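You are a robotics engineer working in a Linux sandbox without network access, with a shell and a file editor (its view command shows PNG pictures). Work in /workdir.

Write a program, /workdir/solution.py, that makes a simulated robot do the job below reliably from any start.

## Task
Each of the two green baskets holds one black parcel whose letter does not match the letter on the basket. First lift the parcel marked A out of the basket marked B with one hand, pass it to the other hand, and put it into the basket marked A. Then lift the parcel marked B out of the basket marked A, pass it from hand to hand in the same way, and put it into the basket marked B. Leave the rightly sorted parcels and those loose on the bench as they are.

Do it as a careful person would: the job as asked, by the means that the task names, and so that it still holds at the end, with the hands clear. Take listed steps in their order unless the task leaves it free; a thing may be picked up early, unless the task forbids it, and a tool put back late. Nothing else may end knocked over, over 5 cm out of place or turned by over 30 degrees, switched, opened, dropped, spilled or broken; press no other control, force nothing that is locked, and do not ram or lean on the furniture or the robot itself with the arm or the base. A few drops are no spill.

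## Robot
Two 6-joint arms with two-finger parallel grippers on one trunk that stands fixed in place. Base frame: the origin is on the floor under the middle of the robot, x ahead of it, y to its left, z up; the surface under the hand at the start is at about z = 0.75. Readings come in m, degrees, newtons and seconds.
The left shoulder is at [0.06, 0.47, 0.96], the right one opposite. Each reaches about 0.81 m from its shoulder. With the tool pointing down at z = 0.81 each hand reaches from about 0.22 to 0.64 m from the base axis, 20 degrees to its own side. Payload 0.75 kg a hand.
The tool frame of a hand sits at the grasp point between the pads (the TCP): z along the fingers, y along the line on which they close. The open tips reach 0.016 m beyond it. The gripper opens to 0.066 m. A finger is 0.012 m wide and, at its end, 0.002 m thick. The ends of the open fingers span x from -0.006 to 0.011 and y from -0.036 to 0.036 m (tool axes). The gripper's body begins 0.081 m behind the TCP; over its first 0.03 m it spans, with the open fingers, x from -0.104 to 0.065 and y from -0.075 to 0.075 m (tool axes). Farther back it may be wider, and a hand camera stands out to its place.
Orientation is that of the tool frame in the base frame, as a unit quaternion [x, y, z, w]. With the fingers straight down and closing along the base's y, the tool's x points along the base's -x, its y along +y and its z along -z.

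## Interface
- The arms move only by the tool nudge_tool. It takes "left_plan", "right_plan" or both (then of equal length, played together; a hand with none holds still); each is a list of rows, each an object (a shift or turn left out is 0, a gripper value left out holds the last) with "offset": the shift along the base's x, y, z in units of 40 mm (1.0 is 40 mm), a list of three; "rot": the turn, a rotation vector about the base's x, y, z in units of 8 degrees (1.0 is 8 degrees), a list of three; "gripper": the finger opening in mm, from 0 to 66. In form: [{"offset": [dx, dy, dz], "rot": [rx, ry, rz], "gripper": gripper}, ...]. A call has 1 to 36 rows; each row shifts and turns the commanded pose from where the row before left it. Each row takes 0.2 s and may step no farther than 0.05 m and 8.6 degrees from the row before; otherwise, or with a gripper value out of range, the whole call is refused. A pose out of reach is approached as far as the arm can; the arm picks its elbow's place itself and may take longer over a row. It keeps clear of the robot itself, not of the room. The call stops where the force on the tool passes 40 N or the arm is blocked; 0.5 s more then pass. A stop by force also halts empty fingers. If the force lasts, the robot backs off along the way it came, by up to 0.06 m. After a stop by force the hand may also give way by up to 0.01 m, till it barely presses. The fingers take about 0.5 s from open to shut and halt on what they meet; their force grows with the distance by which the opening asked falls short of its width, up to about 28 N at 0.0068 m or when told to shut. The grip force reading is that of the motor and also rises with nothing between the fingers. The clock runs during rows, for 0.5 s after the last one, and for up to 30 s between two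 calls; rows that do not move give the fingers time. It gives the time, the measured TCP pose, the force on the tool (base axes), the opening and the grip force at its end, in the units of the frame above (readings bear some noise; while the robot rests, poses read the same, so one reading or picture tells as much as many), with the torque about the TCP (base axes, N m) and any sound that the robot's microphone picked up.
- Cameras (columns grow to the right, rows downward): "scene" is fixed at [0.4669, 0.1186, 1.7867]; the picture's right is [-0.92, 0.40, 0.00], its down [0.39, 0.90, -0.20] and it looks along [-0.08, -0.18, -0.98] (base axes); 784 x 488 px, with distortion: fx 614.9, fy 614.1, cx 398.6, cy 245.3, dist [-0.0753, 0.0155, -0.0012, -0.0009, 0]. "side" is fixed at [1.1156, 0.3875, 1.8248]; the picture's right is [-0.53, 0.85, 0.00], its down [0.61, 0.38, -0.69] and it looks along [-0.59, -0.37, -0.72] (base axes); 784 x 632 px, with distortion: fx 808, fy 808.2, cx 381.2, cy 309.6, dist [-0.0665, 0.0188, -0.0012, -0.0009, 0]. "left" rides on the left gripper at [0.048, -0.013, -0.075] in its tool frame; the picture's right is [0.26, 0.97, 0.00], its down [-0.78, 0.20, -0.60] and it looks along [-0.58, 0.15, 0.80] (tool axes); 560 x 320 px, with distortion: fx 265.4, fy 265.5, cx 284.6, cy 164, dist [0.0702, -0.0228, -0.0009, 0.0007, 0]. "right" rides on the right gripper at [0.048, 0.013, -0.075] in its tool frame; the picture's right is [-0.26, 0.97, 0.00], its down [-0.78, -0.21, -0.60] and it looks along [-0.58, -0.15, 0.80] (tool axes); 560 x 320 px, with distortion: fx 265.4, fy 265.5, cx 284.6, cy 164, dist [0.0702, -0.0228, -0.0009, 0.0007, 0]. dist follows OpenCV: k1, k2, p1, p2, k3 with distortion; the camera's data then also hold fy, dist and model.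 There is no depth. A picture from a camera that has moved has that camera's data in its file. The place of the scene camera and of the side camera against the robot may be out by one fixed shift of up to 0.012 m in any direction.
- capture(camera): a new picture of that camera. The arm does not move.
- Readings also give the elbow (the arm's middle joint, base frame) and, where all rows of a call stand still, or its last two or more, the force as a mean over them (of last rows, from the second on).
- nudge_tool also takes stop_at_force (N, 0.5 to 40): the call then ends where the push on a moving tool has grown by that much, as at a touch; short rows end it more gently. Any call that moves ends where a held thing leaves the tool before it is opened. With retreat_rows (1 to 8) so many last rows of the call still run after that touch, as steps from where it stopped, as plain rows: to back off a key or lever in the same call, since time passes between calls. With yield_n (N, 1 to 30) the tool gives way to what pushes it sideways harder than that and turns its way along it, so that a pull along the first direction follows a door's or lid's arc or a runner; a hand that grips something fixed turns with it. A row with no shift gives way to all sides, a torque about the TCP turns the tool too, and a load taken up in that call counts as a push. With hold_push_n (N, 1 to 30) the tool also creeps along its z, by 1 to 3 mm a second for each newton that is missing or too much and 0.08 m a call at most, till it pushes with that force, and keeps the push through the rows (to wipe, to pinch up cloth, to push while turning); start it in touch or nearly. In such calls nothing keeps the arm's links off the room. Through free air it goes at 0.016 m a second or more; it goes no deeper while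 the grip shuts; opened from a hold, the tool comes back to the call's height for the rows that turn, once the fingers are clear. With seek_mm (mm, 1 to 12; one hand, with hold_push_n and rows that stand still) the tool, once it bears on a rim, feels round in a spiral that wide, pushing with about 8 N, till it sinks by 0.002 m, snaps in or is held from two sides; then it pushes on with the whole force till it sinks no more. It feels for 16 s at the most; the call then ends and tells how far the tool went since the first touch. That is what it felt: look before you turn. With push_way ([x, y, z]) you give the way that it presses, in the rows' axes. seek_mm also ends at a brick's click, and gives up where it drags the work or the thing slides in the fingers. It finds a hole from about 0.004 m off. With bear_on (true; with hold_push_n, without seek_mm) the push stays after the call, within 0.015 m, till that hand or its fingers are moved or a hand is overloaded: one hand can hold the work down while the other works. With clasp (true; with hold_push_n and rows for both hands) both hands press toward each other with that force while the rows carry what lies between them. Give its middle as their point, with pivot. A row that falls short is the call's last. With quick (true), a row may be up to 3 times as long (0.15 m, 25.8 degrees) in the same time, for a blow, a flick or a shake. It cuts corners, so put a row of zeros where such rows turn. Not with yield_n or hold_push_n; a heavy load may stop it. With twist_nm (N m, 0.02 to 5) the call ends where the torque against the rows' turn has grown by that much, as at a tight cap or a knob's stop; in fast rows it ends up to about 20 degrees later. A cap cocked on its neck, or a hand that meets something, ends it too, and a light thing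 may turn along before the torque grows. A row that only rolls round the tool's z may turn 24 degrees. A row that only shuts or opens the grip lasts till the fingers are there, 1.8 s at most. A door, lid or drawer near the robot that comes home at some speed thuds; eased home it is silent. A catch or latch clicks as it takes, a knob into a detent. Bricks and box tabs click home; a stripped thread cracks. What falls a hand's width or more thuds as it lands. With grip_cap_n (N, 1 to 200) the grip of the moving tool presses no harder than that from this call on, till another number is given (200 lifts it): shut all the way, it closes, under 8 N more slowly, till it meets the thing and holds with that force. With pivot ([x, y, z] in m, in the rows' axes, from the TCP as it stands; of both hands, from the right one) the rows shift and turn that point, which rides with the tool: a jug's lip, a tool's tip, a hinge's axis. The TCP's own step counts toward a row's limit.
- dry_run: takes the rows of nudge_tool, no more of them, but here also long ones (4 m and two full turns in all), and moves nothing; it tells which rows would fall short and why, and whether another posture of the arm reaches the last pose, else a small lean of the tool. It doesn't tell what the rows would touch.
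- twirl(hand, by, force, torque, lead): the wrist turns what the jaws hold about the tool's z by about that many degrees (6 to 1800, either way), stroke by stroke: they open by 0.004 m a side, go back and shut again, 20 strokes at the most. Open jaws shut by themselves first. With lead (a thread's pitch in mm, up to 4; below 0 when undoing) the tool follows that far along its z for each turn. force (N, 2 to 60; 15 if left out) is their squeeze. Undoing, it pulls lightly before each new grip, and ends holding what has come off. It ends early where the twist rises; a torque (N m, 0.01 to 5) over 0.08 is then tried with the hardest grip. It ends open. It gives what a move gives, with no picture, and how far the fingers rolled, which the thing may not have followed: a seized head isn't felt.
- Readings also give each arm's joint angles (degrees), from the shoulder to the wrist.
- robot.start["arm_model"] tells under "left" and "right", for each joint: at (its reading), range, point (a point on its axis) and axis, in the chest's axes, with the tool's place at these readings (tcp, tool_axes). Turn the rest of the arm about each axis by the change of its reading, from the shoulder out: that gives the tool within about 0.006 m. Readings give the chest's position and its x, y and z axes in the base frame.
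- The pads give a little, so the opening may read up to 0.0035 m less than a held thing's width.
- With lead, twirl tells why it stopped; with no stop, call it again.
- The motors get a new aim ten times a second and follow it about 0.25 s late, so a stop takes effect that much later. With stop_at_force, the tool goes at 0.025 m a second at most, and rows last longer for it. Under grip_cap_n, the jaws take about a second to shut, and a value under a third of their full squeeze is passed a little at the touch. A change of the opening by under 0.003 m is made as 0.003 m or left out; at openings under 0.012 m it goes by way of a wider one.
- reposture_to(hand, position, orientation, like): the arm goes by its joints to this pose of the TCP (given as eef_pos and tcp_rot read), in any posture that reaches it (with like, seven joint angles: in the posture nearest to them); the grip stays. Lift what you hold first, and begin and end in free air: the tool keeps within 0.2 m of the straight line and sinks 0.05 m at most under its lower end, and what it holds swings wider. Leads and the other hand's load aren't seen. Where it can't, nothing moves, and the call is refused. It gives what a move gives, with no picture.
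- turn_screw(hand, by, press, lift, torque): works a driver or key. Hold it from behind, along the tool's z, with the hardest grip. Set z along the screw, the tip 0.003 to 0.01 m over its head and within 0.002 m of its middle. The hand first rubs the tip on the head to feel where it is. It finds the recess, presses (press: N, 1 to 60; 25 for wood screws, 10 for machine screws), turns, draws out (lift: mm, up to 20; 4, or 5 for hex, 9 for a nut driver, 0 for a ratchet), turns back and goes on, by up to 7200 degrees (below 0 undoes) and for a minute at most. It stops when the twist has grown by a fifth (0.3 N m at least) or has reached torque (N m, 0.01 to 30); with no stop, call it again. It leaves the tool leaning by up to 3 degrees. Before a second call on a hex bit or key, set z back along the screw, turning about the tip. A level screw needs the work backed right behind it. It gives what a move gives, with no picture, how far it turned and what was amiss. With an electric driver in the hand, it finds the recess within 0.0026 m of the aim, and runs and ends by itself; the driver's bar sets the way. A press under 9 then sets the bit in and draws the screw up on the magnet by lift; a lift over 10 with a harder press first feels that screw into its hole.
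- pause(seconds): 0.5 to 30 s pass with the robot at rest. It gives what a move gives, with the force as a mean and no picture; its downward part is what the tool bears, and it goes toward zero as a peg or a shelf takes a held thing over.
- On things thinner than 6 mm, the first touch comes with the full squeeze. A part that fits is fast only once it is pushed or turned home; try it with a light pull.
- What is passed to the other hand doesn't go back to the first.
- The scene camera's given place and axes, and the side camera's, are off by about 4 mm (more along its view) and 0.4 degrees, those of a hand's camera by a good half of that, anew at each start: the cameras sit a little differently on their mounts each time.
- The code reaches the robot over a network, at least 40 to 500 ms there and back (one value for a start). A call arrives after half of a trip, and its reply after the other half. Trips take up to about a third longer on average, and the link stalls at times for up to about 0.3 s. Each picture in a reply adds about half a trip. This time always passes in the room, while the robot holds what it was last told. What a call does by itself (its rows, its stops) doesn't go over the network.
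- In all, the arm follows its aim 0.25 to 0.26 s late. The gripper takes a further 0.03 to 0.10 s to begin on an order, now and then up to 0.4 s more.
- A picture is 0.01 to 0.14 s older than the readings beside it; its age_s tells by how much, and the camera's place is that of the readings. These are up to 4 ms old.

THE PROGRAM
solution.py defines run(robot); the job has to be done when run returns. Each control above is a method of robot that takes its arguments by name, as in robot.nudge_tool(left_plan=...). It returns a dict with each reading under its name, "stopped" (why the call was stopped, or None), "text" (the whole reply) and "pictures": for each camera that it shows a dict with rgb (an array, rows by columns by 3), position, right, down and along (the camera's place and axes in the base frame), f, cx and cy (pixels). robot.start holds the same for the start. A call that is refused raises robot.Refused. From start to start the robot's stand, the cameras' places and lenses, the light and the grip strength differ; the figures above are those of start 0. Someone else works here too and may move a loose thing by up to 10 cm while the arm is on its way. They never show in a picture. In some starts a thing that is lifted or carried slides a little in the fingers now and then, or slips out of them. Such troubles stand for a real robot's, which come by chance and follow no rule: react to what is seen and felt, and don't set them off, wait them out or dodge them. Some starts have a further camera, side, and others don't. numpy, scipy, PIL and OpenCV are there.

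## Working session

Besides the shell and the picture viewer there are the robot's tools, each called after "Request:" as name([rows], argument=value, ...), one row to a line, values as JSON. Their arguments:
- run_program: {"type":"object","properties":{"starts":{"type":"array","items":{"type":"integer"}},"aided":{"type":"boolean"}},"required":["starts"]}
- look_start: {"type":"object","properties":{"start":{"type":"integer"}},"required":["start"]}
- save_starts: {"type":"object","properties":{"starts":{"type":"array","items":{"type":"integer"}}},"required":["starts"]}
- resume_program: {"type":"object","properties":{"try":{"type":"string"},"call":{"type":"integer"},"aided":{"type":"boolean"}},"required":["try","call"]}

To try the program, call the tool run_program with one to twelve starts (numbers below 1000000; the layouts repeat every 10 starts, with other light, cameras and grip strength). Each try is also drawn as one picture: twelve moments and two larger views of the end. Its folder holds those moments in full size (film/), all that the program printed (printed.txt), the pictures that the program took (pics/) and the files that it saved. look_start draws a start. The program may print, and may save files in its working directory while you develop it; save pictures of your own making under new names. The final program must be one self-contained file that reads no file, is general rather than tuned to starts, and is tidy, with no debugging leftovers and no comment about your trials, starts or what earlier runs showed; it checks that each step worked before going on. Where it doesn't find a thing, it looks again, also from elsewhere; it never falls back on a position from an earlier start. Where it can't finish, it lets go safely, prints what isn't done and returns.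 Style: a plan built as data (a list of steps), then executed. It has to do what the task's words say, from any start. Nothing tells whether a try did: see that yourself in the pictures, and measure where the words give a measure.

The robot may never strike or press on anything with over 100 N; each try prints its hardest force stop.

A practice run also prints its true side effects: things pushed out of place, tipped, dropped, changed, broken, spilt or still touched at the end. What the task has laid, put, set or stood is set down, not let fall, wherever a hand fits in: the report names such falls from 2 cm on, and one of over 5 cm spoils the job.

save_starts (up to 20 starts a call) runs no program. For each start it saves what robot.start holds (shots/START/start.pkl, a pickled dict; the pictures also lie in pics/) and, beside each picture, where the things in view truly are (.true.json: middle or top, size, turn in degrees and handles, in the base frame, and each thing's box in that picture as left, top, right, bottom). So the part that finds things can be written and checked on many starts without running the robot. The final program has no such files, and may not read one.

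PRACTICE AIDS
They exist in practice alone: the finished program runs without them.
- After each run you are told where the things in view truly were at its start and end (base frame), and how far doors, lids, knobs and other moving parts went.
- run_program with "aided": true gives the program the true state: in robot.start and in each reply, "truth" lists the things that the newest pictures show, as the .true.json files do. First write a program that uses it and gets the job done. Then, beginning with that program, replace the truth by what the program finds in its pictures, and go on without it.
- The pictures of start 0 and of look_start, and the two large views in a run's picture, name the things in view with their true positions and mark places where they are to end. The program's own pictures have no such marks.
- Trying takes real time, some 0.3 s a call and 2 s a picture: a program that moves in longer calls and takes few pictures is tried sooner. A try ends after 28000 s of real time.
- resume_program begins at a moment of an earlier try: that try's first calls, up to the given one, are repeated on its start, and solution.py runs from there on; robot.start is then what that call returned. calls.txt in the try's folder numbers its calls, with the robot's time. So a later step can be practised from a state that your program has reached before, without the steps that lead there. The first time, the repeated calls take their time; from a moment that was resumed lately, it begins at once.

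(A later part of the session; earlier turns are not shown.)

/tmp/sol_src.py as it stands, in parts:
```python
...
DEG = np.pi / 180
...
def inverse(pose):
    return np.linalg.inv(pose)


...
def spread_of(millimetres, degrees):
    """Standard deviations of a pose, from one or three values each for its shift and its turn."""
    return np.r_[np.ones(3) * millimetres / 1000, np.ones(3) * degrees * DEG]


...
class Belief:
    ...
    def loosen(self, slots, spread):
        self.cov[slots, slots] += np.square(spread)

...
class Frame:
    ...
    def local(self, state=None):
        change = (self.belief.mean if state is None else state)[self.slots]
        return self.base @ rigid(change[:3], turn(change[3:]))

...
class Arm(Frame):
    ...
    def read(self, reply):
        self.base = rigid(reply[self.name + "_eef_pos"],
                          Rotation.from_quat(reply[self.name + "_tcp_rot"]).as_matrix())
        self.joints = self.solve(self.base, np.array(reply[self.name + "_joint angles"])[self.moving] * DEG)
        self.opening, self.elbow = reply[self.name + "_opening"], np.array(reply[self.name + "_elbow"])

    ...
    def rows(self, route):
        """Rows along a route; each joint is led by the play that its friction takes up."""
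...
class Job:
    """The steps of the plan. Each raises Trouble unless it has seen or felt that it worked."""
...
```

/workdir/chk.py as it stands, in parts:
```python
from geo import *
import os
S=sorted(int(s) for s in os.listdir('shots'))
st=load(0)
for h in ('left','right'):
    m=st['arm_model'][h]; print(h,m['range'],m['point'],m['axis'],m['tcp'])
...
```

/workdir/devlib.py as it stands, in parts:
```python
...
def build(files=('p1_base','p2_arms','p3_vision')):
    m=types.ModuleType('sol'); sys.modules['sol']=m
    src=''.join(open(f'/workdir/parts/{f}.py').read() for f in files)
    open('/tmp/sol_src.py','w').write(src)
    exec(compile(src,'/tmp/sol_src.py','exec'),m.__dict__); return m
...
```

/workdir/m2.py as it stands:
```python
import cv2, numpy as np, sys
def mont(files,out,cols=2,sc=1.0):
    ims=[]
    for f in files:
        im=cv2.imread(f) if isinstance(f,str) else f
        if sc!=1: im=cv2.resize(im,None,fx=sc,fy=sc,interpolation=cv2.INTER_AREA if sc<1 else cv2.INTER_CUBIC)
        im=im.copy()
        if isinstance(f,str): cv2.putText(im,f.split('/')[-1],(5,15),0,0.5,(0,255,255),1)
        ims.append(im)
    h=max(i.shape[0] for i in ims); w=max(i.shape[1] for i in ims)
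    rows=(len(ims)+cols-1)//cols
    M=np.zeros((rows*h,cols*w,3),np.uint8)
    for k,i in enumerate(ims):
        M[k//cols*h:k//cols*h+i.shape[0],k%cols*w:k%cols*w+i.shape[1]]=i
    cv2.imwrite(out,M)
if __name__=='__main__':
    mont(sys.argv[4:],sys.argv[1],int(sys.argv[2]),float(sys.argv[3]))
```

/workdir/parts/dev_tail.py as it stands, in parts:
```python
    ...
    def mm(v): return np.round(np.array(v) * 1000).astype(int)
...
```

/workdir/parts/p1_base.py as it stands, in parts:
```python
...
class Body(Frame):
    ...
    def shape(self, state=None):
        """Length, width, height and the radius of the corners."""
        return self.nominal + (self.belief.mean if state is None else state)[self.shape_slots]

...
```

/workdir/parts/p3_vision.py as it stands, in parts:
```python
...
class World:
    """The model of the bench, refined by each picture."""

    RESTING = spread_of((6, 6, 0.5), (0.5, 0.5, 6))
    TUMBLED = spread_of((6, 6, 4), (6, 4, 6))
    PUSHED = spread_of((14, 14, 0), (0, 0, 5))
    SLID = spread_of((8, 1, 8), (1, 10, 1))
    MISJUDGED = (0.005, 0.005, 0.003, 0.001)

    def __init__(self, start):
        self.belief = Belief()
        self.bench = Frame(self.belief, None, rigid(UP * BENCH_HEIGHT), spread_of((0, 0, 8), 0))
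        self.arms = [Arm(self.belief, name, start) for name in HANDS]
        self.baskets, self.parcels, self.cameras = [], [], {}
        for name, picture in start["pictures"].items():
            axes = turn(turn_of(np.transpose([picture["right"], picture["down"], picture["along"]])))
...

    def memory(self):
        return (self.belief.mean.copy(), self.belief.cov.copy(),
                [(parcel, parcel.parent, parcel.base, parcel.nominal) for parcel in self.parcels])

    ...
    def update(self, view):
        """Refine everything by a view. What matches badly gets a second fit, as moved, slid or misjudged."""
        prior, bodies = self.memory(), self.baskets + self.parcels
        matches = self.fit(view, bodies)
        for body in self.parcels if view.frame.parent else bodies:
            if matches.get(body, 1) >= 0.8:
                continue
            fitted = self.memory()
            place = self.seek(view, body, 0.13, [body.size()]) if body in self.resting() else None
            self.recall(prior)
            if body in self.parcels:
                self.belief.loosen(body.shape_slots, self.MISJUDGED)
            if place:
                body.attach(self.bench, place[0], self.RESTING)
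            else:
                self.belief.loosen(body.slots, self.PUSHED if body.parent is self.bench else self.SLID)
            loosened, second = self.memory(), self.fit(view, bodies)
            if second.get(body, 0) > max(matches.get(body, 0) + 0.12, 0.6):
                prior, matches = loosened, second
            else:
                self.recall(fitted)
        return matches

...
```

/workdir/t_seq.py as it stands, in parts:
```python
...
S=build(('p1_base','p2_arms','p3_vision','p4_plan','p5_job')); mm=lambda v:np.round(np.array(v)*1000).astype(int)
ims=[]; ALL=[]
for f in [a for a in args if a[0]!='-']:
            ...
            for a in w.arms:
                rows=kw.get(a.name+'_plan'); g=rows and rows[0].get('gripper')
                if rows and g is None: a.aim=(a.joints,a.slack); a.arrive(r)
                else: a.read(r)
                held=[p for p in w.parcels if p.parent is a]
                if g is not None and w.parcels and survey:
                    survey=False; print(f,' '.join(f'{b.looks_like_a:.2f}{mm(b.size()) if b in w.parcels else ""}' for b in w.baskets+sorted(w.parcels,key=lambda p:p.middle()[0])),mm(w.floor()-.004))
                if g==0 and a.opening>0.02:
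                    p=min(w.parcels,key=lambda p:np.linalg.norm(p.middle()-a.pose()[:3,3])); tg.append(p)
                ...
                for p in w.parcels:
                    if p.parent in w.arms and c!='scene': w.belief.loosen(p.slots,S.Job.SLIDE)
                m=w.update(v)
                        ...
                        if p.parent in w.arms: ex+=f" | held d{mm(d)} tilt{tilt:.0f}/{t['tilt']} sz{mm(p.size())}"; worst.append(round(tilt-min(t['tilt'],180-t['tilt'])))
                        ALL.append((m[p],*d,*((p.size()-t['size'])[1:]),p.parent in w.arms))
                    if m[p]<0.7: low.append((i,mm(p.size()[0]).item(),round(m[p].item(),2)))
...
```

Request:
run_program(starts=[100,101,102,103,104], aided=true)

```text
start 100: the program ran to its end; ended at 306 s after 176 calls; force stops 0; side effects: none; picture: runs/013_start100/film.png
truly, at the start (base frame, m): 11 by 5 by 3 cm boxed parcel middle [0.42, -0.13, 0.77], turned -90.0 degrees; basket middle [0.48, 0.13, 0.799], turned -90.0 degrees; 11 by 5 by 4 cm bundled parcel middle [0.47, 0.11, 0.775], turned -90.0 degrees; basket middle [0.48, -0.151, 0.8], turned -90.0 degrees; 11 by 7 by 5 cm bundled parcel middle [0.371, 0.081, 0.778], turned -91.0 degrees; parcel scale tare button middle [0.364, 0.305, 0.769], slid to -0.0 (shut 0.0, open 0.002); 8 by 6 by 3 cm boxed parcel middle [0.575, 0.185, 0.767], turned -90.0 degrees; parcel scale middle [0.45, 0.36, 0.759], turned -90.0 degrees; 13 by 7 by 5 cm bundled parcel middle [0.55, -0.192, 0.778], turned -92.0 degrees
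truly, at the end (base frame, m): 11 by 5 by 3 cm boxed parcel middle [0.554, 0.092, 0.77], turned -100.0 degrees; basket middle [0.48, 0.13, 0.799], turned -90.0 degrees; 11 by 5 by 4 cm bundled parcel middle [0.419, -0.157, 0.775], turned -3.0 degrees; basket middle [0.478, -0.151, 0.8], turned -90.0 degrees; unsealed soft mailer middle [0.42, 0.618, 0.765], turned -90.0 degrees; parcel scale middle [0.45, 0.36, 0.759], turned -90.0 degrees; parcel scale tare button middle [0.364, 0.305, 0.769], slid to -0.0 (shut 0.0, open 0.002); 13 by 6 by 4 cm bundled parcel middle [0.576, -0.391, 0.772], turned -62.0 degrees; label printer print key middle [0.652, 0.6, 0.833], slid to -0.0 (shut 0.0, open 0.002); 10 by 8 by 4 cm soft parcel middle [0.65, -0.543, 0.768], turned -55.0 degrees; label printer power key middle [0.652, 0.68, 0.833], slid to -0.0 (shut 0.0, open 0.002); 13 by 7 by 5 cm bundled parcel middle [0.55, -0.192, 0.778], turned -91.0 degrees; 11 by 7 by 3 cm soft parcel middle [0.682, -0.364, 0.763], turned -133.0 degrees; 9 by 7 by 4 cm soft parcel middle [0.731, -0.48, 0.783], turned -23.0 degrees; 8 by 6 by 3 cm boxed parcel middle [0.575, 0.186, 0.767], turned -90.0 degrees
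truly, parts that move: parcel scale tare button slides from 0 (shut) to 2 (open) mm: -0 at the start, -0 to -0 on the way, -0 at the end; label printer print key slides from 0 (shut) to 2 (open) mm: -0 at the start, -0 to -0 on the way, -0 at the end; label printer power key slides from 0 (shut) to 2 (open) mm: -0 at the start, -0 to -0 on the way, -0 at the end
hand_over A: injected: the held thing left the tool
lift_out B: injected: the held thing left the tool
lift_out B: stopped in row 6 (left hand): the held thing left the tool; the commanded pose is now the measured one
Both parcels lie in their baskets.

start 101: the program ran to its end; ended at 297 s after 154 calls; force stops 0; side effects: none; picture: runs/013_start101/film.png
truly, at the start (base frame, m): 11 by 5 by 3 cm boxed parcel middle [0.42, -0.18, 0.77], turned -90.0 degrees; basket middle [0.48, 0.08, 0.799], turned -90.0 degrees; 11 by 5 by 4 cm bundled parcel middle [0.47, 0.06, 0.775], turned -90.0 degrees; basket middle [0.48, -0.201, 0.8], turned -90.0 degrees; 13 by 7 by 5 cm bundled parcel middle [0.55, -0.242, 0.778], turned -92.0 degrees; 11 by 7 by 5 cm bundled parcel middle [0.371, 0.031, 0.778], turned -91.0 degrees; 13 by 6 by 4 cm bundled parcel middle [0.576, -0.441, 0.772], turned -62.0 degrees; parcel scale tare button middle [0.364, 0.255, 0.769], slid to -0.0 (shut 0.0, open 0.002); 11 by 7 by 3 cm soft parcel middle [0.682, -0.414, 0.763], turned -133.0 degrees; parcel scale middle [0.45, 0.31, 0.759], turned -90.0 degrees; 8 by 6 by 2 cm boxed parcel middle [0.742, -0.234, 0.761], turned -56.0 degrees; 8 by 6 by 3 cm boxed parcel middle [0.575, 0.135, 0.767], turned -90.0 degrees
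truly, at the end (base frame, m): 11 by 5 by 3 cm boxed parcel middle [0.55, 0.037, 0.77], turned -98.0 degrees; basket middle [0.48, 0.08, 0.799], turned -90.0 degrees; 11 by 5 by 4 cm bundled parcel middle [0.432, -0.173, 0.775], turned -11.0 degrees; basket middle [0.48, -0.201, 0.8], turned -90.0 degrees; unsealed soft mailer middle [0.42, 0.568, 0.765], turned -90.0 degrees; parcel scale middle [0.45, 0.31, 0.759], turned -90.0 degrees; parcel scale tare button middle [0.364, 0.255, 0.769], slid to -0.0 (shut 0.0, open 0.002); 13 by 6 by 4 cm bundled parcel middle [0.576, -0.441, 0.772], turned -62.0 degrees; label printer print key middle [0.652, 0.55, 0.833], slid to -0.0 (shut 0.0, open 0.002); label printer power key middle [0.652, 0.63, 0.833], slid to -0.0 (shut 0.0, open 0.002); 13 by 7 by 5 cm bundled parcel middle [0.55, -0.242, 0.778], turned -92.0 degrees; 10 by 8 by 4 cm soft parcel middle [0.65, -0.593, 0.768], turned -55.0 degrees; 11 by 7 by 3 cm soft parcel middle [0.682, -0.414, 0.763], turned -133.0 degrees; label printer middle [0.717, 0.59, 0.791], turned -90.0 degrees
truly, parts that move: parcel scale tare button slides from 0 (shut) to 2 (open) mm: -0 at the start, -0 to -0 on the way, -0 at the end; label printer print key slides from 0 (shut) to 2 (open) mm: -0 at the start, -0 to -0 on the way, -0 at the end; label printer power key slides from 0 (shut) to 2 (open) mm: -0 at the start, -0 to -0 on the way, -0 at the end
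hand_over A: injected: the held thing left the tool
lift_out B: injected: the held thing left the tool
Both parcels lie in their baskets.

start 102: the program ran to its end; ended at 266 s after 170 calls; force stops 0; side effects: none; picture: runs/013_start102/film.png
truly, at the start (base frame, m): 11 by 5 by 3 cm boxed parcel middle [0.37, -0.13, 0.77], turned -90.0 degrees; basket middle [0.43, 0.13, 0.799], turned -90.0 degrees; 11 by 5 by 4 cm bundled parcel middle [0.42, 0.11, 0.775], turned -90.0 degrees; basket middle [0.43, -0.151, 0.8], turned -90.0 degrees; 11 by 7 by 5 cm bundled parcel middle [0.321, 0.081, 0.778], turned -91.0 degrees; 13 by 7 by 5 cm bundled parcel middle [0.5, -0.192, 0.778], turned -92.0 degrees; parcel scale tare button middle [0.314, 0.305, 0.769], slid to -0.0 (shut 0.0, open 0.002); 13 by 6 by 4 cm bundled parcel middle [0.526, -0.391, 0.772], turned -62.0 degrees; 8 by 6 by 3 cm boxed parcel middle [0.525, 0.185, 0.767], turned -90.0 degrees; parcel scale middle [0.4, 0.36, 0.759], turned -90.0 degrees
truly, at the end (base frame, m): 11 by 5 by 3 cm boxed parcel middle [0.517, 0.101, 0.77], turned -2.0 degrees; basket middle [0.439, 0.129, 0.799], turned -89.0 degrees; 11 by 5 by 4 cm bundled parcel middle [0.375, -0.142, 0.775], turned 176.0 degrees; basket middle [0.43, -0.151, 0.8], turned -90.0 degrees; parcel scale middle [0.4, 0.36, 0.759], turned -90.0 degrees; unsealed soft mailer middle [0.37, 0.618, 0.765], turned -90.0 degrees; parcel scale tare button middle [0.314, 0.305, 0.769], slid to -0.0 (shut 0.0, open 0.002); 13 by 6 by 4 cm bundled parcel middle [0.526, -0.391, 0.772], turned -62.0 degrees; label printer print key middle [0.602, 0.6, 0.833], slid to -0.0 (shut 0.0, open 0.002); 10 by 8 by 4 cm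 soft parcel middle [0.6, -0.543, 0.768], turned -55.0 degrees; label printer power key middle [0.602, 0.68, 0.833], slid to -0.0 (shut 0.0, open 0.002); 11 by 7 by 3 cm soft parcel middle [0.632, -0.364, 0.763], turned -133.0 degrees; 13 by 7 by 5 cm bundled parcel middle [0.5, -0.192, 0.778], turned -92.0 degrees; 9 by 7 by 4 cm soft parcel middle [0.681, -0.48, 0.783], turned -23.0 degrees; 9 by 9 by 4 cm bundled parcel middle [0.648, -0.625, 0.776], turned -13.0 degrees; 8 by 6 by 3 cm boxed parcel middle [0.533, 0.186, 0.767], turned -89.0 degrees
truly, parts that move: parcel scale tare button slides from 0 (shut) to 2 (open) mm: -0 at the start, -0 to -0 on the way, -0 at the end; label printer print key slides from 0 (shut) to 2 (open) mm: -0 at the start, -0 to -0 on the way, -0 at the end; label printer power key slides from 0 (shut) to 2 (open) mm: -0 at the start, -0 to -0 on the way, -0 at the end
lift_out A: injected: the held thing left the tool
lift_out B: stopped in row 5 (left hand): the held thing left the tool; the commanded pose is now the measured one
hand_over B: injected: the held thing left the tool
Both parcels lie in their baskets.

start 103: the program ran to its end; ended at 222 s after 144 calls; force stops 0; side effects: none; picture: runs/013_start103/film.png
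truly, at the start (base frame, m): 11 by 5 by 3 cm boxed parcel middle [0.42, -0.13, 0.77], turned -90.0 degrees; basket middle [0.48, 0.13, 0.799], turned -90.0 degrees; 11 by 5 by 4 cm bundled parcel middle [0.47, 0.11, 0.775], turned -90.0 degrees; basket middle [0.48, -0.151, 0.8], turned -90.0 degrees; 11 by 7 by 5 cm bundled parcel middle [0.371, 0.081, 0.778], turned -91.0 degrees; 13 by 7 by 5 cm bundled parcel middle [0.55, -0.192, 0.778], turned -92.0 degrees; parcel scale tare button middle [0.364, 0.305, 0.769], slid to -0.0 (shut 0.0, open 0.002); 13 by 6 by 4 cm bundled parcel middle [0.576, -0.391, 0.772], turned -62.0 degrees; parcel scale middle [0.45, 0.36, 0.759], turned -90.0 degrees; 8 by 6 by 3 cm boxed parcel middle [0.575, 0.185, 0.767], turned -90.0 degrees
truly, at the end (base frame, m): 11 by 5 by 3 cm boxed parcel middle [0.559, 0.087, 0.77], turned 88.0 degrees; basket middle [0.48, 0.13, 0.799], turned -90.0 degrees; 11 by 5 by 4 cm bundled parcel middle [0.427, -0.155, 0.775], turned 0.0 degrees; basket middle [0.48, -0.151, 0.8], turned -90.0 degrees; parcel scale middle [0.45, 0.36, 0.759], turned -90.0 degrees; unsealed soft mailer middle [0.42, 0.618, 0.765], turned -90.0 degrees; parcel scale tare button middle [0.364, 0.305, 0.769], slid to -0.0 (shut 0.0, open 0.002); 13 by 6 by 4 cm bundled parcel middle [0.576, -0.391, 0.772], turned -62.0 degrees; label printer print key middle [0.652, 0.6, 0.833], slid to -0.0 (shut 0.0, open 0.002); 10 by 8 by 4 cm soft parcel middle [0.65, -0.543, 0.768], turned -55.0 degrees; label printer power key middle [0.652, 0.68, 0.833], slid to -0.0 (shut 0.0, open 0.002); 13 by 7 by 5 cm bundled parcel middle [0.55, -0.192, 0.778], turned -92.0 degrees; 11 by 7 by 3 cm soft parcel middle [0.682,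 -0.364, 0.763], turned -133.0 degrees; 8 by 6 by 3 cm boxed parcel middle [0.575, 0.185, 0.767], turned -90.0 degrees; 9 by 7 by 4 cm soft parcel middle [0.731, -0.48, 0.783], turned -23.0 degrees
truly, parts that move: parcel scale tare button slides from 0 (shut) to 2 (open) mm: -0 at the start, -0 to -0 on the way, -0 at the end; label printer print key slides from 0 (shut) to 2 (open) mm: -0 at the start, -0 to -0 on the way, -0 at the end; label printer power key slides from 0 (shut) to 2 (open) mm: -0 at the start, -0 to -0 on the way, -0 at the end
lift_out A: injected: the held thing left the tool
lift_out B: injected: the held thing left the tool
Both parcels lie in their baskets.

start 104: the program ran to its end; ended at 311 s after 165 calls; force stops 0; side effects: none; picture: runs/013_start104/film.png
truly, at the start (base frame, m): 11 by 5 by 3 cm boxed parcel middle [0.42, -0.18, 0.77], turned -90.0 degrees; basket middle [0.48, 0.08, 0.799], turned -90.0 degrees; 11 by 5 by 4 cm bundled parcel middle [0.47, 0.06, 0.775], turned -90.0 degrees; basket middle [0.48, -0.201, 0.8], turned -90.0 degrees; 11 by 7 by 5 cm bundled parcel middle [0.371, 0.031, 0.778], turned -91.0 degrees; 13 by 7 by 5 cm bundled parcel middle [0.55, -0.242, 0.778], turned -92.0 degrees; parcel scale tare button middle [0.364, 0.255, 0.769], slid to -0.0 (shut 0.0, open 0.002); 8 by 6 by 3 cm boxed parcel middle [0.575, 0.135, 0.767], turned -90.0 degrees; parcel scale middle [0.45, 0.31, 0.759], turned -90.0 degrees; 13 by 6 by 4 cm bundled parcel middle [0.576, -0.441, 0.772], turned -62.0 degrees; 11 by 7 by 3 cm soft parcel middle [0.682, -0.414, 0.763], turned -133.0 degrees; 8 by 6 by 2 cm boxed parcel middle [0.742, -0.234, 0.761], turned -56.0 degrees
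truly, at the end (base frame, m): 11 by 5 by 3 cm boxed parcel middle [0.567, 0.049, 0.77], turned -180.0 degrees; basket middle [0.485, 0.08, 0.799], turned -90.0 degrees; 11 by 5 by 4 cm bundled parcel middle [0.427, -0.178, 0.775], turned -11.0 degrees; basket middle [0.48, -0.201, 0.8], turned -90.0 degrees; unsealed soft mailer middle [0.42, 0.568, 0.765], turned -90.0 degrees; parcel scale middle [0.45, 0.31, 0.759], turned -90.0 degrees; parcel scale tare button middle [0.364, 0.255, 0.769], slid to -0.0 (shut 0.0, open 0.002); 13 by 6 by 4 cm bundled parcel middle [0.576, -0.441, 0.772], turned -62.0 degrees; label printer print key middle [0.652, 0.55, 0.833], slid to -0.0 (shut 0.0, open 0.002); 13 by 7 by 5 cm bundled parcel middle [0.551, -0.242, 0.778], turned -92.0 degrees; label printer power key middle [0.652, 0.63, 0.833], slid to -0.0 (shut 0.0, open 0.002); 10 by 8 by 4 cm soft parcel middle [0.65, -0.593, 0.768], turned -55.0 degrees; 11 by 7 by 3 cm soft parcel middle [0.682, -0.414, 0.763], turned -133.0 degrees; 9 by 7 by 4 cm soft parcel middle [0.731, -0.53, 0.783], turned -23.0 degrees
truly, parts that move: parcel scale tare button slides from 0 (shut) to 2 (open) mm: -0 at the start, -0 to -0 on the way, -0 at the end; label printer print key slides from 0 (shut) to 2 (open) mm: -0 at the start, -0 to -0 on the way, -0 at the end; label printer power key slides from 0 (shut) to 2 (open) mm: -0 at the start, -0 to -0 on the way, -0 at the end
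lift_out A: injected: the held thing left the tool
lift_out B: injected: the held thing left the tool
Both parcels lie in their baskets.
```

```bash
cd /workdir && for s in 100 102; do echo "--- $s"; grep -v "^    mv" runs/013_start$s/out.txt | sed -n '/== lift_out/,$p' | grep -E "INJ|TROUB|retr|grasp|place|==|grip|tilt" | sed -E 's/err\[[^]]*\]\[[^]]*\]//; s/K[01]:[0-9.]+ //g' | cut -c1-190 ; done
```

```text
--- 100
== lift_out call 23 t=41
  grasp right cost 0.24 tcp [426 -98 782] rel [34  0 25] z [-0.09 -0.   -1.  ] open 66
  look 27 right  p108:1.00  | p108 d[ 6 -3  3] yaw0 tilt0/0 sz[110  45  31]
  look 29 right  p108:1.00  | p108 d[ 6 -3  3] yaw0 tilt0/0 sz[109  45  32]
  grip right 0 -> 45.7
== hand_over call 33 t=57
  look 35 right  p104:1.00 p72:0.82  | p104 d[ 7 -4  1] yaw0 tilt0/0 sz[107  49  37]
  INJECT drop at [ 0.403 -0.135  0.927] [('11 by 5 by 3', [0.375, -0.118, 0.77], 74.0, 0), ('11 by 5 by 4', [0.47, 0.11, 0.775], -90.0, 0)]
  TROUBLE hand_over injected: the held thing left the tool
== recover call 37 t=67
== lift_out call 40 t=74
== find_again call 40 t=74
  look 41 scene  p128:1.00 p113:1.00 p104:1.00 p72:1.00  | p104 d[ 6 -4  1] yaw0 tilt0/0 sz[107  49  37]
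  retrieve p108 -> True at [ 381 -122  773] size [109  45  31]
  look 43 right  p128:0.86 p113:1.00 p104:0.96 p72:0.75 p108:1.00  | p104 d[ 6 -4  1] yaw0 tilt0/0 sz[107  49  37] | p108 d[ 6 -4  3] yaw0 tilt2/0 sz[109  46  31]
  look 45 right  p128:0.97 p108:1.00  | p108 d[ 5 -5  3] yaw0 tilt1/0 sz[109  46  31]
  grasp right cost 1.37 tcp [389 -91 787] rel [33  0 30] z [-0.16  0.15 -0.97] open 63
  look 49 right  p108:1.00  | p108 d[ 5 -5  3] yaw0 tilt1/0 sz[109  46  31]
  look 51 right  p108:1.00  | p108 d[ 5 -5  3] yaw0 tilt0/0 sz[109  46  31]
  grip right 0 -> 47.2
== hand_over call 55 t=101
  look 57 right  p128:0.90 p113:1.00 p104:1.00 p108:1.00  | p104 d[ 7 -4  0] yaw1 tilt0/0 sz[108  49  36] | p108 d[ 2 -4  5] yaw-1 tilt10/0 sz[109  46  31]
  look 59 scene  p128:0.98 p113:1.00 p104:1.00 p72:1.00 p108:1.00  | p104 d[ 6 -4  1] yaw1 tilt0/0 sz[107  49  37] | p108 d[ 5 -5 -1] yaw-0 tilt4/14 sz[108  46  31]
  look 62 left  p128:0.87 p108:0.97  | p108 d[ 5 -5  0] yaw1 tilt6/14 sz[109  46  31]
  look 65 left  p128:0.87 p108:1.00  | p108 d[ 5 -5  1] yaw1 tilt7/14 sz[108  46  32]
  look 67 left  p128:0.85 p108:1.00  | p108 d[ 5 -5  0] yaw1 tilt8/14 sz[108  46  32]
  grip left 0 -> 46.4
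== set_down call 73 t=127
  place cost 1.42 at [ 84 -44] ang [87.4 -9.8 13.1] grip [34 22] 33.9
  look 76 left  p108:0.96  | p108 d[ 2 -2  3] yaw0 tilt15/18 sz[108  46  31]
  look 77 scene  p128:1.00 p113:1.00 p104:1.00 p108:0.97  | p104 d[ 6 -5  2] yaw1 tilt0/0 sz[107  48  37] | p108 d[ 3 -5  1] yaw0 tilt14/18 sz[109  46  31]
  place cost 1.45 at [ 72 -42] ang [80.6 -9.2 15. ] grip [36 24] 35.9
  look 80 left  p128:0.50 p104:0.94 p108:1.00  | p104 d[ 5 -5  2] yaw1 tilt0/0 sz[107  48  37] | p108 d[ 5 -4  0] yaw2 tilt18/20 sz[109  46  31]
  look 81 scene  p128:1.00 p113:1.00 p108:1.00  | p108 d[ 4 -6  0] yaw2 tilt18/20 sz[109  46  31]
  place cost 1.59 at [ 73 -42] ang [81.1 -9.8 16.1] grip [36 23] 36.7
== confirm call 86 t=150
  look 88 scene  p128:1.00 p113:1.00 p104:1.00 p72:1.00 p108:1.00  | p104 d[ 5 -5  2] yaw0 tilt0/0 sz[107  48  37] | p108 d[ 4 -5  4] yaw0 tilt0/0 sz[109  46  31]
== lift_out call 88 t=154
  grasp left cost 0.35 tcp [475 138 784] rel [33  0 26] z [-0.1  0.  -1. ] open 66
  look 93 left  p113:0.84 p104:1.00  | p104 d[ 4 -5  1] yaw0 tilt0/0 sz[107  48  37]
  look 95 left  p113:0.72 p104:1.00  | p104 d[ 4 -4  1] yaw0 tilt0/0 sz[107  48  38]
  grip left 0 -> 49.3
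  INJECT drop at [0.471 0.141 0.882] [('11 by 5 by 3', [0.554, 0.092, 0.77], -100.0, 0), ('11 by 5 by 4', [0.469, 0.11, 0.775], -89.0, 0)]
  TROUBLE lift_out injected: the held thing left the tool
== recover call 101 t=176
== lift_out call 104 t=182
== find_again call 104 t=182
  look 105 scene  p128:1.00 p113:1.00 p72:1.00 p108:1.00  | p108 d[ 3 -5  3] yaw0 tilt0/0 sz[109  46  31]
  retrieve p104 -> True at [473 105 776] size [107  49  38]
  look 107 left  p128:0.96 p113:1.00 p72:0.92 p108:0.88 p104:1.00  | p108 d[ 3 -5  3] yaw0 tilt0/0 sz[109  46  32] | p104 d[ 4 -5  0] yaw0 tilt2/0 sz[107  49  37]
  look 109 left  p113:0.93 p72:0.97 p108:1.00 p104:1.00  | p108 d[  4 -15   3] yaw0 tilt0/0 sz[110  40  32] | p104 d[ 4 -4  1] yaw0 tilt3/0 sz[107  49  38]
  grasp left cost 0.36 tcp [472 139 784] rel [-33   0  27] z [ 0.11 -0.   -0.99] open 66
  look 113 left  p113:0.70 p104:0.96 p72:0.50  | p104 d[ 0 -1  1] yaw-3 tilt0/0 sz[107  48  37]
  grasp left cost 2.71 tcp [441 118 790] rel [37  0 33] z [-0.17  0.08 -0.98] open 59
  look 118 left  p113:0.63 p104:1.00  | p104 d[0 0 1] yaw-3 tilt0/0 sz[107  47  37]
  look 120 left  p113:0.56 p104:1.00  | p104 d[0 0 1] yaw-3 tilt0/0 sz[107  47  37]
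  grip left 0 -> 50.0
  TROUBLE lift_out stopped in row 6 (left hand): the held thing left the tool; the commanded pose is now the measured one
== recover call 124 t=217
== lift_out call 127 t=224
== find_again call 127 t=224
  look 128 scene  p128:1.00 p113:0.81 p72:0.96 p108:1.00  | p108 d[ 3 -6  2] yaw-0 tilt0/0 sz[106  44  29]
  retrieve p104 -> True at [440  83 776] size [108  47  37]
  look 130 left  p113:0.71 p72:0.96 p108:0.94 p104:0.98  | p108 d[10 -2  1] yaw-3 tilt0/0 sz[106  42  28] | p104 d[ 3 -4  1] yaw1 tilt3/0 sz[108  48  37]
  look 132 left  p128:0.97 p113:0.90 p72:0.83 p108:0.94 p104:0.95  | p108 d[ 9 -3  1] yaw-1 tilt0/0 sz[105  42  27] | p104 d[ 3 -4  0] yaw0 tilt4/0 sz[108  49  37]
  grasp left cost 3.47 tcp [441 123 790] rel [39  0 34] z [-0.18  0.08 -0.98] open 58
  look 137 left  p113:0.92 p104:0.97  | p104 d[ 3 -4  0] yaw1 tilt3/0 sz[108  48  37]
  look 139 left  p104:0.97 p113:0.94  | p104 d[ 3 -4  0] yaw0 tilt4/0 sz[109  48  36]
  grip left 0 -> 49.7
== hand_over call 143 t=257
  look 145 left  p108:1.00  | p108 d[ 9 -2  1] yaw-1 tilt0/0 sz[105  41  27]
  look 147 scene  p128:1.00 p113:1.00 p72:1.00 p108:1.00 p104:1.00  | p108 d[ 3 -4  1] yaw-1 tilt0/0 sz[108  43  27] | p104 d[ 3 -4 -4] yaw-2 tilt6/4 sz[109  49  36]
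  look 150 right  p72:0.96 p104:1.00  | p104 d[ 3 -5 -1] yaw-1 tilt3/4 sz[109  49  36]
  look 152 right  p72:0.97 p104:1.00  | p104 d[ 2 -6 -2] yaw-1 tilt4/4 sz[109  49  36]
  look 154 right  p72:0.95 p108:1.00 p104:0.97  | p108 d[ 4 -4  2] yaw-1 tilt0/0 sz[108  42  28] | p104 d[ 2 -7 -2] yaw-1 tilt4/4 sz[109  49  36]
  grip right 0 -> 49.7
== set_down call 160 t=276
  place cost 0.13 at [-61   1] ang [-3.9  0.   9.9] grip [33 25] 31.5
  look 163 right  p113:1.00 p104:1.00  | p104 d[ 8 -1  4] yaw-1 tilt8/10 sz[109  49  36]
  look 164 scene  p128:1.00 p113:1.00 p72:1.00 p108:1.00  | p108 d[ 3 -4  2] yaw-1 tilt0/0 sz[109  43  28]
  place cost 0.10 at [-60  -3] ang [-3.4  0.   8.1] grip [31 26] 30.7
  look 166 right  p104:1.00  | p104 d[ 7 -4  4] yaw-1 tilt11/11 sz[109  50  36]
  look 167 scene  p128:1.00 p113:1.00 p72:1.00 p108:1.00  | p108 d[ 3 -4  2] yaw-1 tilt0/0 sz[109  44  28]
  place cost 0.10 at [-60  -9] ang [-2.1 -0.   8.5] grip [32 26] 32.4
== confirm call 174 t=299
  look 176 scene  p128:1.00 p113:1.00 p72:1.00 p108:1.00 p104:1.00  | p108 d[ 2 -3  2] yaw-0 tilt0/0 sz[110  44  27] | p104 d[ 4 -3  0] yaw0 tilt0/0 sz[109  49  36]
--- 102
== lift_out call 23 t=34
  grasp right cost 0.21 tcp [374 -96 782] rel [33  0 26] z [-0.08 -0.   -1.  ] open 66
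  look 27 right  p132:0.90 p104:1.00  | p104 d[3 1 5] yaw1 tilt0/0 sz[108  44  37]
  look 29 right  p104:1.00  | p104 d[3 1 4] yaw1 tilt0/0 sz[108  44  36]
  grip right 0 -> 45.9
  INJECT drop at [ 0.369 -0.095  0.867] [('11 by 5 by 3', [0.37, -0.115, 0.77], -89.0, 0), ('11 by 5 by 4', [0.42, 0.11, 0.775], -90.0, 0)]
  TROUBLE lift_out injected: the held thing left the tool
== recover call 35 t=51
== lift_out call 38 t=57
== find_again call 38 t=57
  look 39 scene  p132:1.00 p112:1.00 p104:1.00 p68:1.00  | p104 d[ 1 -1  2] yaw0 tilt0/0 sz[105  48  42]
  retrieve p104 -> True at [ 373 -114  775] size [108  44  36]
  look 41 right  p132:0.85 p104:0.96  | p104 d[2 1 5] yaw0 tilt1/0 sz[108  44  36]
  look 43 right  p132:0.96 p112:1.00 p104:1.00 p68:1.00 p104:1.00  | p104 d[ 0 -1  1] yaw-0 tilt0/0 sz[106  48  40] | p104 d[1 1 4] yaw0 tilt1/0 sz[107  45  35]
  grasp right cost 0.20 tcp [ 372 -146  783] rel [33  0 25] z [-0.11  0.   -0.99] open 66
  look 47 right  p104:1.00  | p104 d[1 2 4] yaw0 tilt1/0 sz[107  45  35]
  look 49 right  p104:1.00  | p104 d[1 2 4] yaw0 tilt2/0 sz[107  45  35]
  grip right 0 -> 45.8
== hand_over call 54 t=86
  look 56 right  p104:0.75  | p104 d[0 0 1] yaw1 tilt4/0 sz[108  45  35]
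  look 58 scene  p132:1.00 p112:1.00 p104:1.00 p68:1.00 p104:1.00  | p104 d[0 0 2] yaw0 tilt0/0 sz[106  48  40] | p104 d[0 1 1] yaw-1 tilt1/4 sz[108  45  35]
  look 61 left  p132:0.81 p104:1.00  | p104 d[1 0 6] yaw-1 tilt3/4 sz[108  45  34]
  look 63 left  p132:0.80 p104:0.97  | p104 d[2 0 7] yaw-1 tilt3/4 sz[108  45  35]
  look 65 left  p132:0.86 p104:1.00  | p104 d[2 0 7] yaw-1 tilt3/4 sz[108  45  34]
  grip left 0 -> 45.9
== set_down call 71 t=104
  place cost 2.12 at [ 81 -30] ang [180.   -0.4  15.5] grip [32 23] 37.4
  look 75 left  p68:1.00 p104:0.84  | p104 d[-9 -3  7] yaw-2 tilt11/13 sz[108  45  34]
  place cost 1.76 at [ 82 -28] ang [180.2  -2.1  16.2] grip [33 24] 36.6
  place cost 1.85 at [ 82 -27] ang [180.3  -1.7  15.4] grip [33 23] 37.0
== confirm call 84 t=126
  look 86 scene  p132:1.00 p112:1.00 p104:0.97 p68:1.00 p104:0.91  | p104 d[-2  0  2] yaw-0 tilt0/0 sz[106  48  40] | p104 d[-3  2  4] yaw-0 tilt0/0 sz[108  45  34]
== lift_out call 86 t=129
  grasp left cost 0.85 tcp [427 150 788] rel [41  0 31] z [-0.13  0.   -0.99] open 66
  look 90 left  p112:0.79 p104:1.00 p68:0.79  | p104 d[-2  0  2] yaw-0 tilt0/0 sz[105  48  40]
  look 92 left  p112:0.90 p104:0.97  | p104 d[-2  0  2] yaw-0 tilt0/0 sz[105  48  40]
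  grip left 0 -> 49.7
  TROUBLE lift_out stopped in row 5 (left hand): the held thing left the tool; the commanded pose is now the measured one
== recover call 96 t=145
== lift_out call 99 t=152
== find_again call 99 t=152
  look 100 scene  p132:1.00 p112:1.00 p68:1.00 p104:1.00  | p104 d[-3  2  4] yaw0 tilt0/0 sz[108  44  34]
  retrieve p104 -> True at [426 111 777] size [105  48  40]
  look 102 left  p112:0.94 p68:0.95 p104:0.70 p104:0.98  | p104 d[-3  1  5] yaw0 tilt0/0 sz[107  44  35] | p104 d[-1 -1  1] yaw1 tilt3/0 sz[105  48  39]
  look 104 left  p68:0.95 p104:0.81 p104:0.90  | p104 d[-3  1  4] yaw1 tilt0/0 sz[107  44  34] | p104 d[-2 -1  0] yaw1 tilt2/0 sz[105  48  39]
  grasp left cost 0.71 tcp [424 150 784] rel [-41   0  27] z [ 0.13  0.   -0.99] open 66
  look 108 left  p112:0.70 p104:0.97  | p104 d[-2 -1  0] yaw1 tilt2/0 sz[105  48  39]
  look 110 left  p112:0.89 p104:1.00  | p104 d[-2 -1  0] yaw1 tilt3/0 sz[105  48  39]
  grip left 0 -> 49.7
== hand_over call 115 t=177
  INJECT drop at [0.405 0.117 0.92 ] [('11 by 5 by 3', [0.517, 0.101, 0.77], -2.0, 0), ('11 by 5 by 4', [0.418, 0.093, 0.775], -87.0, 0)]
  TROUBLE hand_over injected: the held thing left the tool
== recover call 119 t=181
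== lift_out call 122 t=187
== find_again call 122 t=187
  look 123 scene  p132:1.00 p112:1.00 p68:1.00 p104:1.00  | p104 d[-4  0  4] yaw1 tilt0/0 sz[107  44  34]
  retrieve p104 -> True at [416  92 777] size [105  48  40]
  look 125 left  p132:0.82 p112:0.69 p68:1.00 p104:0.71 p104:1.00  | p104 d[-4  0  5] yaw0 tilt0/0 sz[107  44  34] | p104 d[-2 -1  1] yaw0 tilt2/0 sz[105  48  39]
  look 127 left  p112:0.83 p68:0.97 p104:0.76 p104:0.97  | p104 d[-4  0  4] yaw1 tilt0/0 sz[107  44  34] | p104 d[-3 -2  0] yaw0 tilt1/0 sz[105  49  39]
  grasp left cost 1.28 tcp [418  51 784] rel [40  0 28] z [-0.04 -0.05 -1.  ] open 66
  look 132 left  p104:0.98 p104:1.00  | p104 d[-1 -2  3] yaw0 tilt0/0 sz[102  45  32] | p104 d[-3 -2  1] yaw0 tilt2/0 sz[105  49  39]
  look 134 left  p104:0.84 p104:1.00  | p104 d[-1 -2  3] yaw0 tilt0/0 sz[102  45  31] | p104 d[-3 -2  1] yaw0 tilt2/0 sz[105  48  39]
  grip left 0 -> 49.7
== hand_over call 139 t=218
  look 141 left  p132:0.91 p112:0.75 p104:1.00 p104:1.00  | p104 d[ 0 -3  3] yaw0 tilt0/0 sz[102  45  31] | p104 d[-3 -4  2] yaw1 tilt2/1 sz[105  49  39]
  look 143 scene  p132:1.00 p112:1.00 p68:1.00 p104:0.98 p104:1.00  | p104 d[-2 -1  3] yaw-0 tilt0/0 sz[102  45  32] | p104 d[-3 -5  9] yaw3 tilt7/21 sz[105  49  39]
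  look 146 right  p68:0.98 p104:0.96  | p104 d[-3 -4  4] yaw2 tilt10/21 sz[105  48  39]
  look 148 right  p68:0.98 p104:1.00  | p104 d[-3 -5  2] yaw1 tilt12/21 sz[105  48  39]
  look 150 right  p68:0.86 p104:1.00  | p104 d[-3 -4  1] yaw1 tilt13/21 sz[105  48  39]
  grip right 0 -> 49.7
== set_down call 156 t=240
  place cost 0.07 at [-53  20] ang [-9.1 -0.   8.7] grip [34 28] 35.6
  look 159 right  p112:0.92 p104:1.00  | p104 d[ 3 -1  3] yaw1 tilt4/4 sz[105  48  39]
  look 160 scene  p112:1.00 p68:1.00 p104:1.00  | p104 d[-3 -1  5] yaw-0 tilt0/0 sz[104  45  34]
  place cost 0.05 at [-54  12] ang [-5.6 -0.   7.3] grip [32 29] 34.6
  look 162 right  p104:1.00  | p104 d[2 0 2] yaw1 tilt6/6 sz[105  48  39]
  look 163 scene  p112:1.00 p68:1.00 p104:1.00  | p104 d[-3 -1  5] yaw-0 tilt0/0 sz[105  45  34]
  place cost 0.04 at [-56   7] ang [-3.5 -0.   5.9] grip [33 30] 33.4
== confirm call 168 t=259
  look 170 scene  p132:1.00 p112:1.00 p68:1.00 p104:1.00 p104:1.00  | p104 d[-4 -1  5] yaw0 tilt0/0 sz[106  44  34] | p104 d[0 0 3] yaw1 tilt0/0 sz[105  48  39]
```

```bash
cd /workdir && python - <<'E'
p='t_seq.py'; s=open(p).read()
s=s.replace("rows=kw.get(a.name+'_plan'); g=rows and rows[0].get('gripper')","rows=kw.get(a.name+'_plan'); g=rows and rows[0].get('gripper')\n                if rows and g is None and any('gripper' in x for x in rows): a.read(r); continue")
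s=s.replace("if g==0 and a.opening>0.02:","if g==0 and a.opening>0.02 and not held:")
s=s.replace("if p.parent in w.arms and c!='scene': w.belief.loosen(p.slots,S.Job.SLIDE)","if p.parent in w.arms and c!='scene' and not hasattr(w,'allow_for_slide'): w.belief.loosen(p.slots,S.Job.SLIDE)")
s=s.replace("                held=[p for p in w.parcels if p.parent is a]\n","                held=[p for p in w.parcels if p.parent is a]\n                if held and rows and g is None and hasattr(w,'allow_for_slide'): w.allow_for_slide(held[0])\n")
s=s.replace("ALL.append((m[p],","if p.parent in w.arms: TE.append(worst[-1]); HD.append(d)\n                        ALL.append((m[p],")
s=s.replace("ims=[]; ALL=[]","ims=[]; ALL=[]; TE=[]; HD=[]")
s=s.replace("if ims:","print('tilt rms',np.sqrt(np.mean(np.square(TE))).round(2),'max',np.abs(TE).max(),'held rms',mm(np.sqrt(np.mean(np.square(HD),0))))\nif ims:")
s=s.replace("survey=False; print(","survey=False; V and print(")
open(p,'w').write(s)
p='devlib.py'; s=open(p).read()
s=s.replace("open('/tmp/sol_src.py','w').write(src)","import os\n    for kv in os.environ.get('SUB','').split(';;'):\n        if kv: a,b=kv.split('=>'); assert a in src,a; src=src.replace(a,b)\n    open('/tmp/sol_src.py','w').write(src)")
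open(p,'w').write(s)
E
R="runs/013_start100 runs/013_start102 runs/013_start101 runs/013_start104 runs/012_start11 runs/011_start5"
python t_seq.py $R | grep -v retrieve | cut -c1-220 > /tmp/before.txt &
sleep 4; python - <<'E'
p='/workdir/parts/p3_vision.py'; s=open(p).read()
s=s.replace("""    def memory(self):
""","""    def allow_for_slide(self, parcel, share=1.0):
        \"\"\"Widen the estimate of a held parcel, most of all by a turn about the line through the pads.\"\"\"
        pads = inverse(parcel.local())[:3, 3]
        swing = np.r_[np.cross(pads, (0, 1, 0)), 0, 1, 0] * self.SWING * share
        self.belief.cov[np.ix_(parcel.slots, parcel.slots)] += np.outer(swing, swing)
        self.belief.loosen(parcel.slots, self.SLIDE * share)

    def memory(self):
""")
s=s.replace("""            else:
                self.belief.loosen(body.slots, self.PUSHED if body.parent is self.bench else self.SLID)
""","""            elif body.parent is self.bench:
                self.belief.loosen(body.slots, self.PUSHED)
            else:
                self.allow_for_slide(body, 4)
""")
s=s.replace("""    SLID = spread_of((8, 1, 8), (1, 10, 1))
""","""    SLIDE, SWING = spread_of((1.5, 0.2, 1.5), (0.3, 1, 0.3)), 5 * DEG
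""")
open(p,'w').write(s)
E
python t_seq.py $R | grep -v retrieve | cut -c1-220 > /tmp/after.txt; wait; cat /tmp/before.txt; echo; cat /tmp/after.txt
```

```text
    end sizes [109  43  31] [108  50  36] tilt errs [10, -10, -8, -7, -6, -2, -3, -2, -2, 2, -1, -1, -1, -1, 0] low [(80, 126, 0.54), (113, 73, 0.31)]
    end sizes [103  44  34] [105  48  39] tilt errs [6, -2, -1, 0, -1, -2, 2, -15, -10, -9, -7, 0, 0] low []
    end sizes [96 44 32] [106  49  37] tilt errs [3, 3, 1, 1, 0, 1, -1, -2, -2, -1, -2, 0, 0, 0, -1, 0, 0, 0] low [(44, 73, 0.67), (74, 109, 0.62), (79, 124, 0.7), (115, 73, 0.58), (118, 109, 0.67)]
    end sizes [107  44  34] [106  49  37] tilt errs [1, -7, -5, -3, 1, 2, 1, 1, 1, 2, 1, 1, 1] low [(64, 73, 0.67), (116, 74, 0.7), (134, 106, 0.57)]
    end sizes [109  45  33] [105  48  38] tilt errs [-1, -1, -1, 1, -2, -2, -2, -2, 2, 2, 1, 1, 1, 2, 2] low [(56, 127, 0.69)]
    end sizes [108  44  34] [106  48  39] tilt errs [1, 1, 0, -1, -1, 0, 0, 0, 0, -6, -2] low [(85, 109, 0.62)]
match 0.949 mean d,dW,dH [ 0 -3  2 -3 -1] sd [4 5 3 2 4]
tilt rms 3.6 max 15 held rms [3 3 4]

    end sizes [108  46  32] [108  49  36] tilt errs [10, -9, -8, -7, -6, -2, -3, -1, -1, 1, -2, -1, -1, 0, 1] low [(80, 126, 0.54), (113, 73, 0.42), (118, 110, 0.59), (120, 110, 0.64)]
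    end sizes [107  44  34] [105  49  40] tilt errs [5, -3, 1, 1, 0, -1, 1, -16, -8, -6, -5, -2, -2] low [(143, 105, 0.24)]
    end sizes [94 44 31] [106  49  37] tilt errs [2, 3, 2, 1, 0, 1, 0, -2, -1, -1, -1, 1, 2, 1, 1, 1, 0, 0] low [(44, 73, 0.67), (74, 109, 0.5), (115, 73, 0.58), (118, 109, 0.67)]
    end sizes [107  44  33] [106  49  37] tilt errs [1, -5, -2, -1, -2, -3, 0, 3, 4, 3, 4, 2] low [(64, 114, 0.67), (64, 74, 0.67), (134, 106, 0.51)]
    end sizes [109  45  34] [105  48  38] tilt errs [-2, -1, 0, 0, -1, -2, 0, 0, 3, 3, 2, 3, 0, 4, 3] low []
    end sizes [108  44  34] [106  48  40] tilt errs [2, 2, 0, 0, 0, 2, 2, 2, 2, -3, 0] low [(85, 108, 0.69)]
match 0.948 mean d,dW,dH [ 0 -3  2 -3 -1] sd [4 5 3 2 4]
tilt rms 3.47 max 16 held rms [3 3 3]
```

```bash
cd /workdir && python t_seq.py -v -o 107,109,141,143,146,150 runs/013_start102 | sed -n '/ 141 /,$p' | cut -c1-200; cp view/a.png view/b.png;  python t_seq.py -v -o 57,59,62,67,109,113 runs/013_start100 | sed -n '/ 57 /,/ 120 /p' | cut -c1-200; python m2.py view/c.png 1 0.9 view/b.png view/a.png 2>/dev/null; python -c "
import cv2,numpy as np
a=cv2.imread('view/b.png');b=cv2.imread('view/a.png');w=max(a.shape[1],b.shape[1]);p=lambda x:np.pad(x,((0,0),(0,w-x.shape[1]),(0,0)));cv2.imwrite('view/c.png',np.vstack([p(a),p(b)]))"
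```

```text
   141 left 127:0.89 108:0.88 107:1.00 105:1.00  | held d[-4 -3  4] tilt3/1 sz[105  49  39]
   143 scene 338:1.00 337:1.00 126:1.00 108:1.00 71:1.00 107:0.98 105:1.00  | held d[-3 -5  9] tilt7/21 sz[105  49  39]
   146 right 337:0.69 71:0.98 104:1.00  | held d[-3 -3  3] tilt12/21 sz[104  48  40]
   148 right 338:0.56 71:0.95 104:1.00  | held d[-3 -3  2] tilt14/21 sz[104  48  40]
   150 right 338:0.50 71:0.86 104:1.00  | held d[-3 -2  1] tilt15/21 sz[104  49  40]
   159 right 108:0.92 104:1.00  | held d[ 2 -1  2] tilt3/4 sz[104  49  40]
   160 scene 338:1.00 337:1.00 108:1.00 71:1.00 107:1.00 
   162 right 337:0.06 104:1.00  | held d[1 0 2] tilt5/6 sz[104  49  40]
   163 scene 338:1.00 337:1.00 108:1.00 71:1.00 107:1.00 
   170 scene 338:1.00 337:1.00 126:1.00 109:1.00 71:1.00 107:1.00 105:1.00 
    end sizes [107  44  35] [105  48  40] tilt errs [4, -3, 1, 1, 0, -1, 2, -14, -9, -7, -6, -1, -1] low [(125, 109, 0.69)]
match 0.947 mean d,dW,dH [-1  0  4 -3  1] sd [3 2 2 2 4]
tilt rms 5.52 max 14 held rms [3 2 5]
   57 right 126:0.90 111:1.00 107:0.95 109:0.94  | held d[ 3 -3  5] tilt10/0 sz[109  46  31]
   59 scene 340:1.00 340:1.00 126:1.00 111:1.00 107:1.00 73:1.00 109:1.00  | held d[ 4 -5 -1] tilt5/14 sz[109  46  31]
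   62 left 340:0.69 126:0.85 109:1.00  | held d[ 5 -5  0] tilt6/14 sz[109  46  31]
   65 left 340:0.68 126:0.88 108:1.00  | held d[ 5 -4  1] tilt7/14 sz[108  46  32]
   67 left 340:0.56 126:0.85 108:1.00  | held d[ 6 -4  1] tilt8/14 sz[108  46  32]
   76 left 340:0.93 108:0.96  | held d[ 2 -1  4] tilt16/18 sz[108  46  32]
   77 scene 340:1.00 340:1.00 126:1.00 111:1.00 107:1.00 109:1.00  | held d[ 3 -5  2] tilt15/18 sz[109  46  32]
   80 left 340:0.94 126:0.54 107:0.94 109:1.00  | held d[ 5 -3  1] tilt19/20 sz[109  46  32]
   81 scene 340:1.00 340:1.00 126:1.00 111:1.00 109:1.00  | held d[ 4 -6  1] tilt19/20 sz[109  46  32]
   88 scene 340:1.00 340:1.00 126:1.00 111:1.00 107:1.00 73:1.00 109:1.00 
   93 left 111:0.84 107:1.00 
   95 left 111:0.74 107:1.00 
   retrieve 105 True [473 105 776] [107  49  38]
   105 scene  
   107 left 126:1.00 111:0.74 73:0.89 109:0.89 107:1.00 
   109 left 341:0.90 110:0.95 73:0.97 109:1.00 107:0.98 
   113 left 110:0.81 73:0.42 107:0.97 
   118 left 110:0.59 107:1.00 
   120 left 110:0.64 107:1.00 
```

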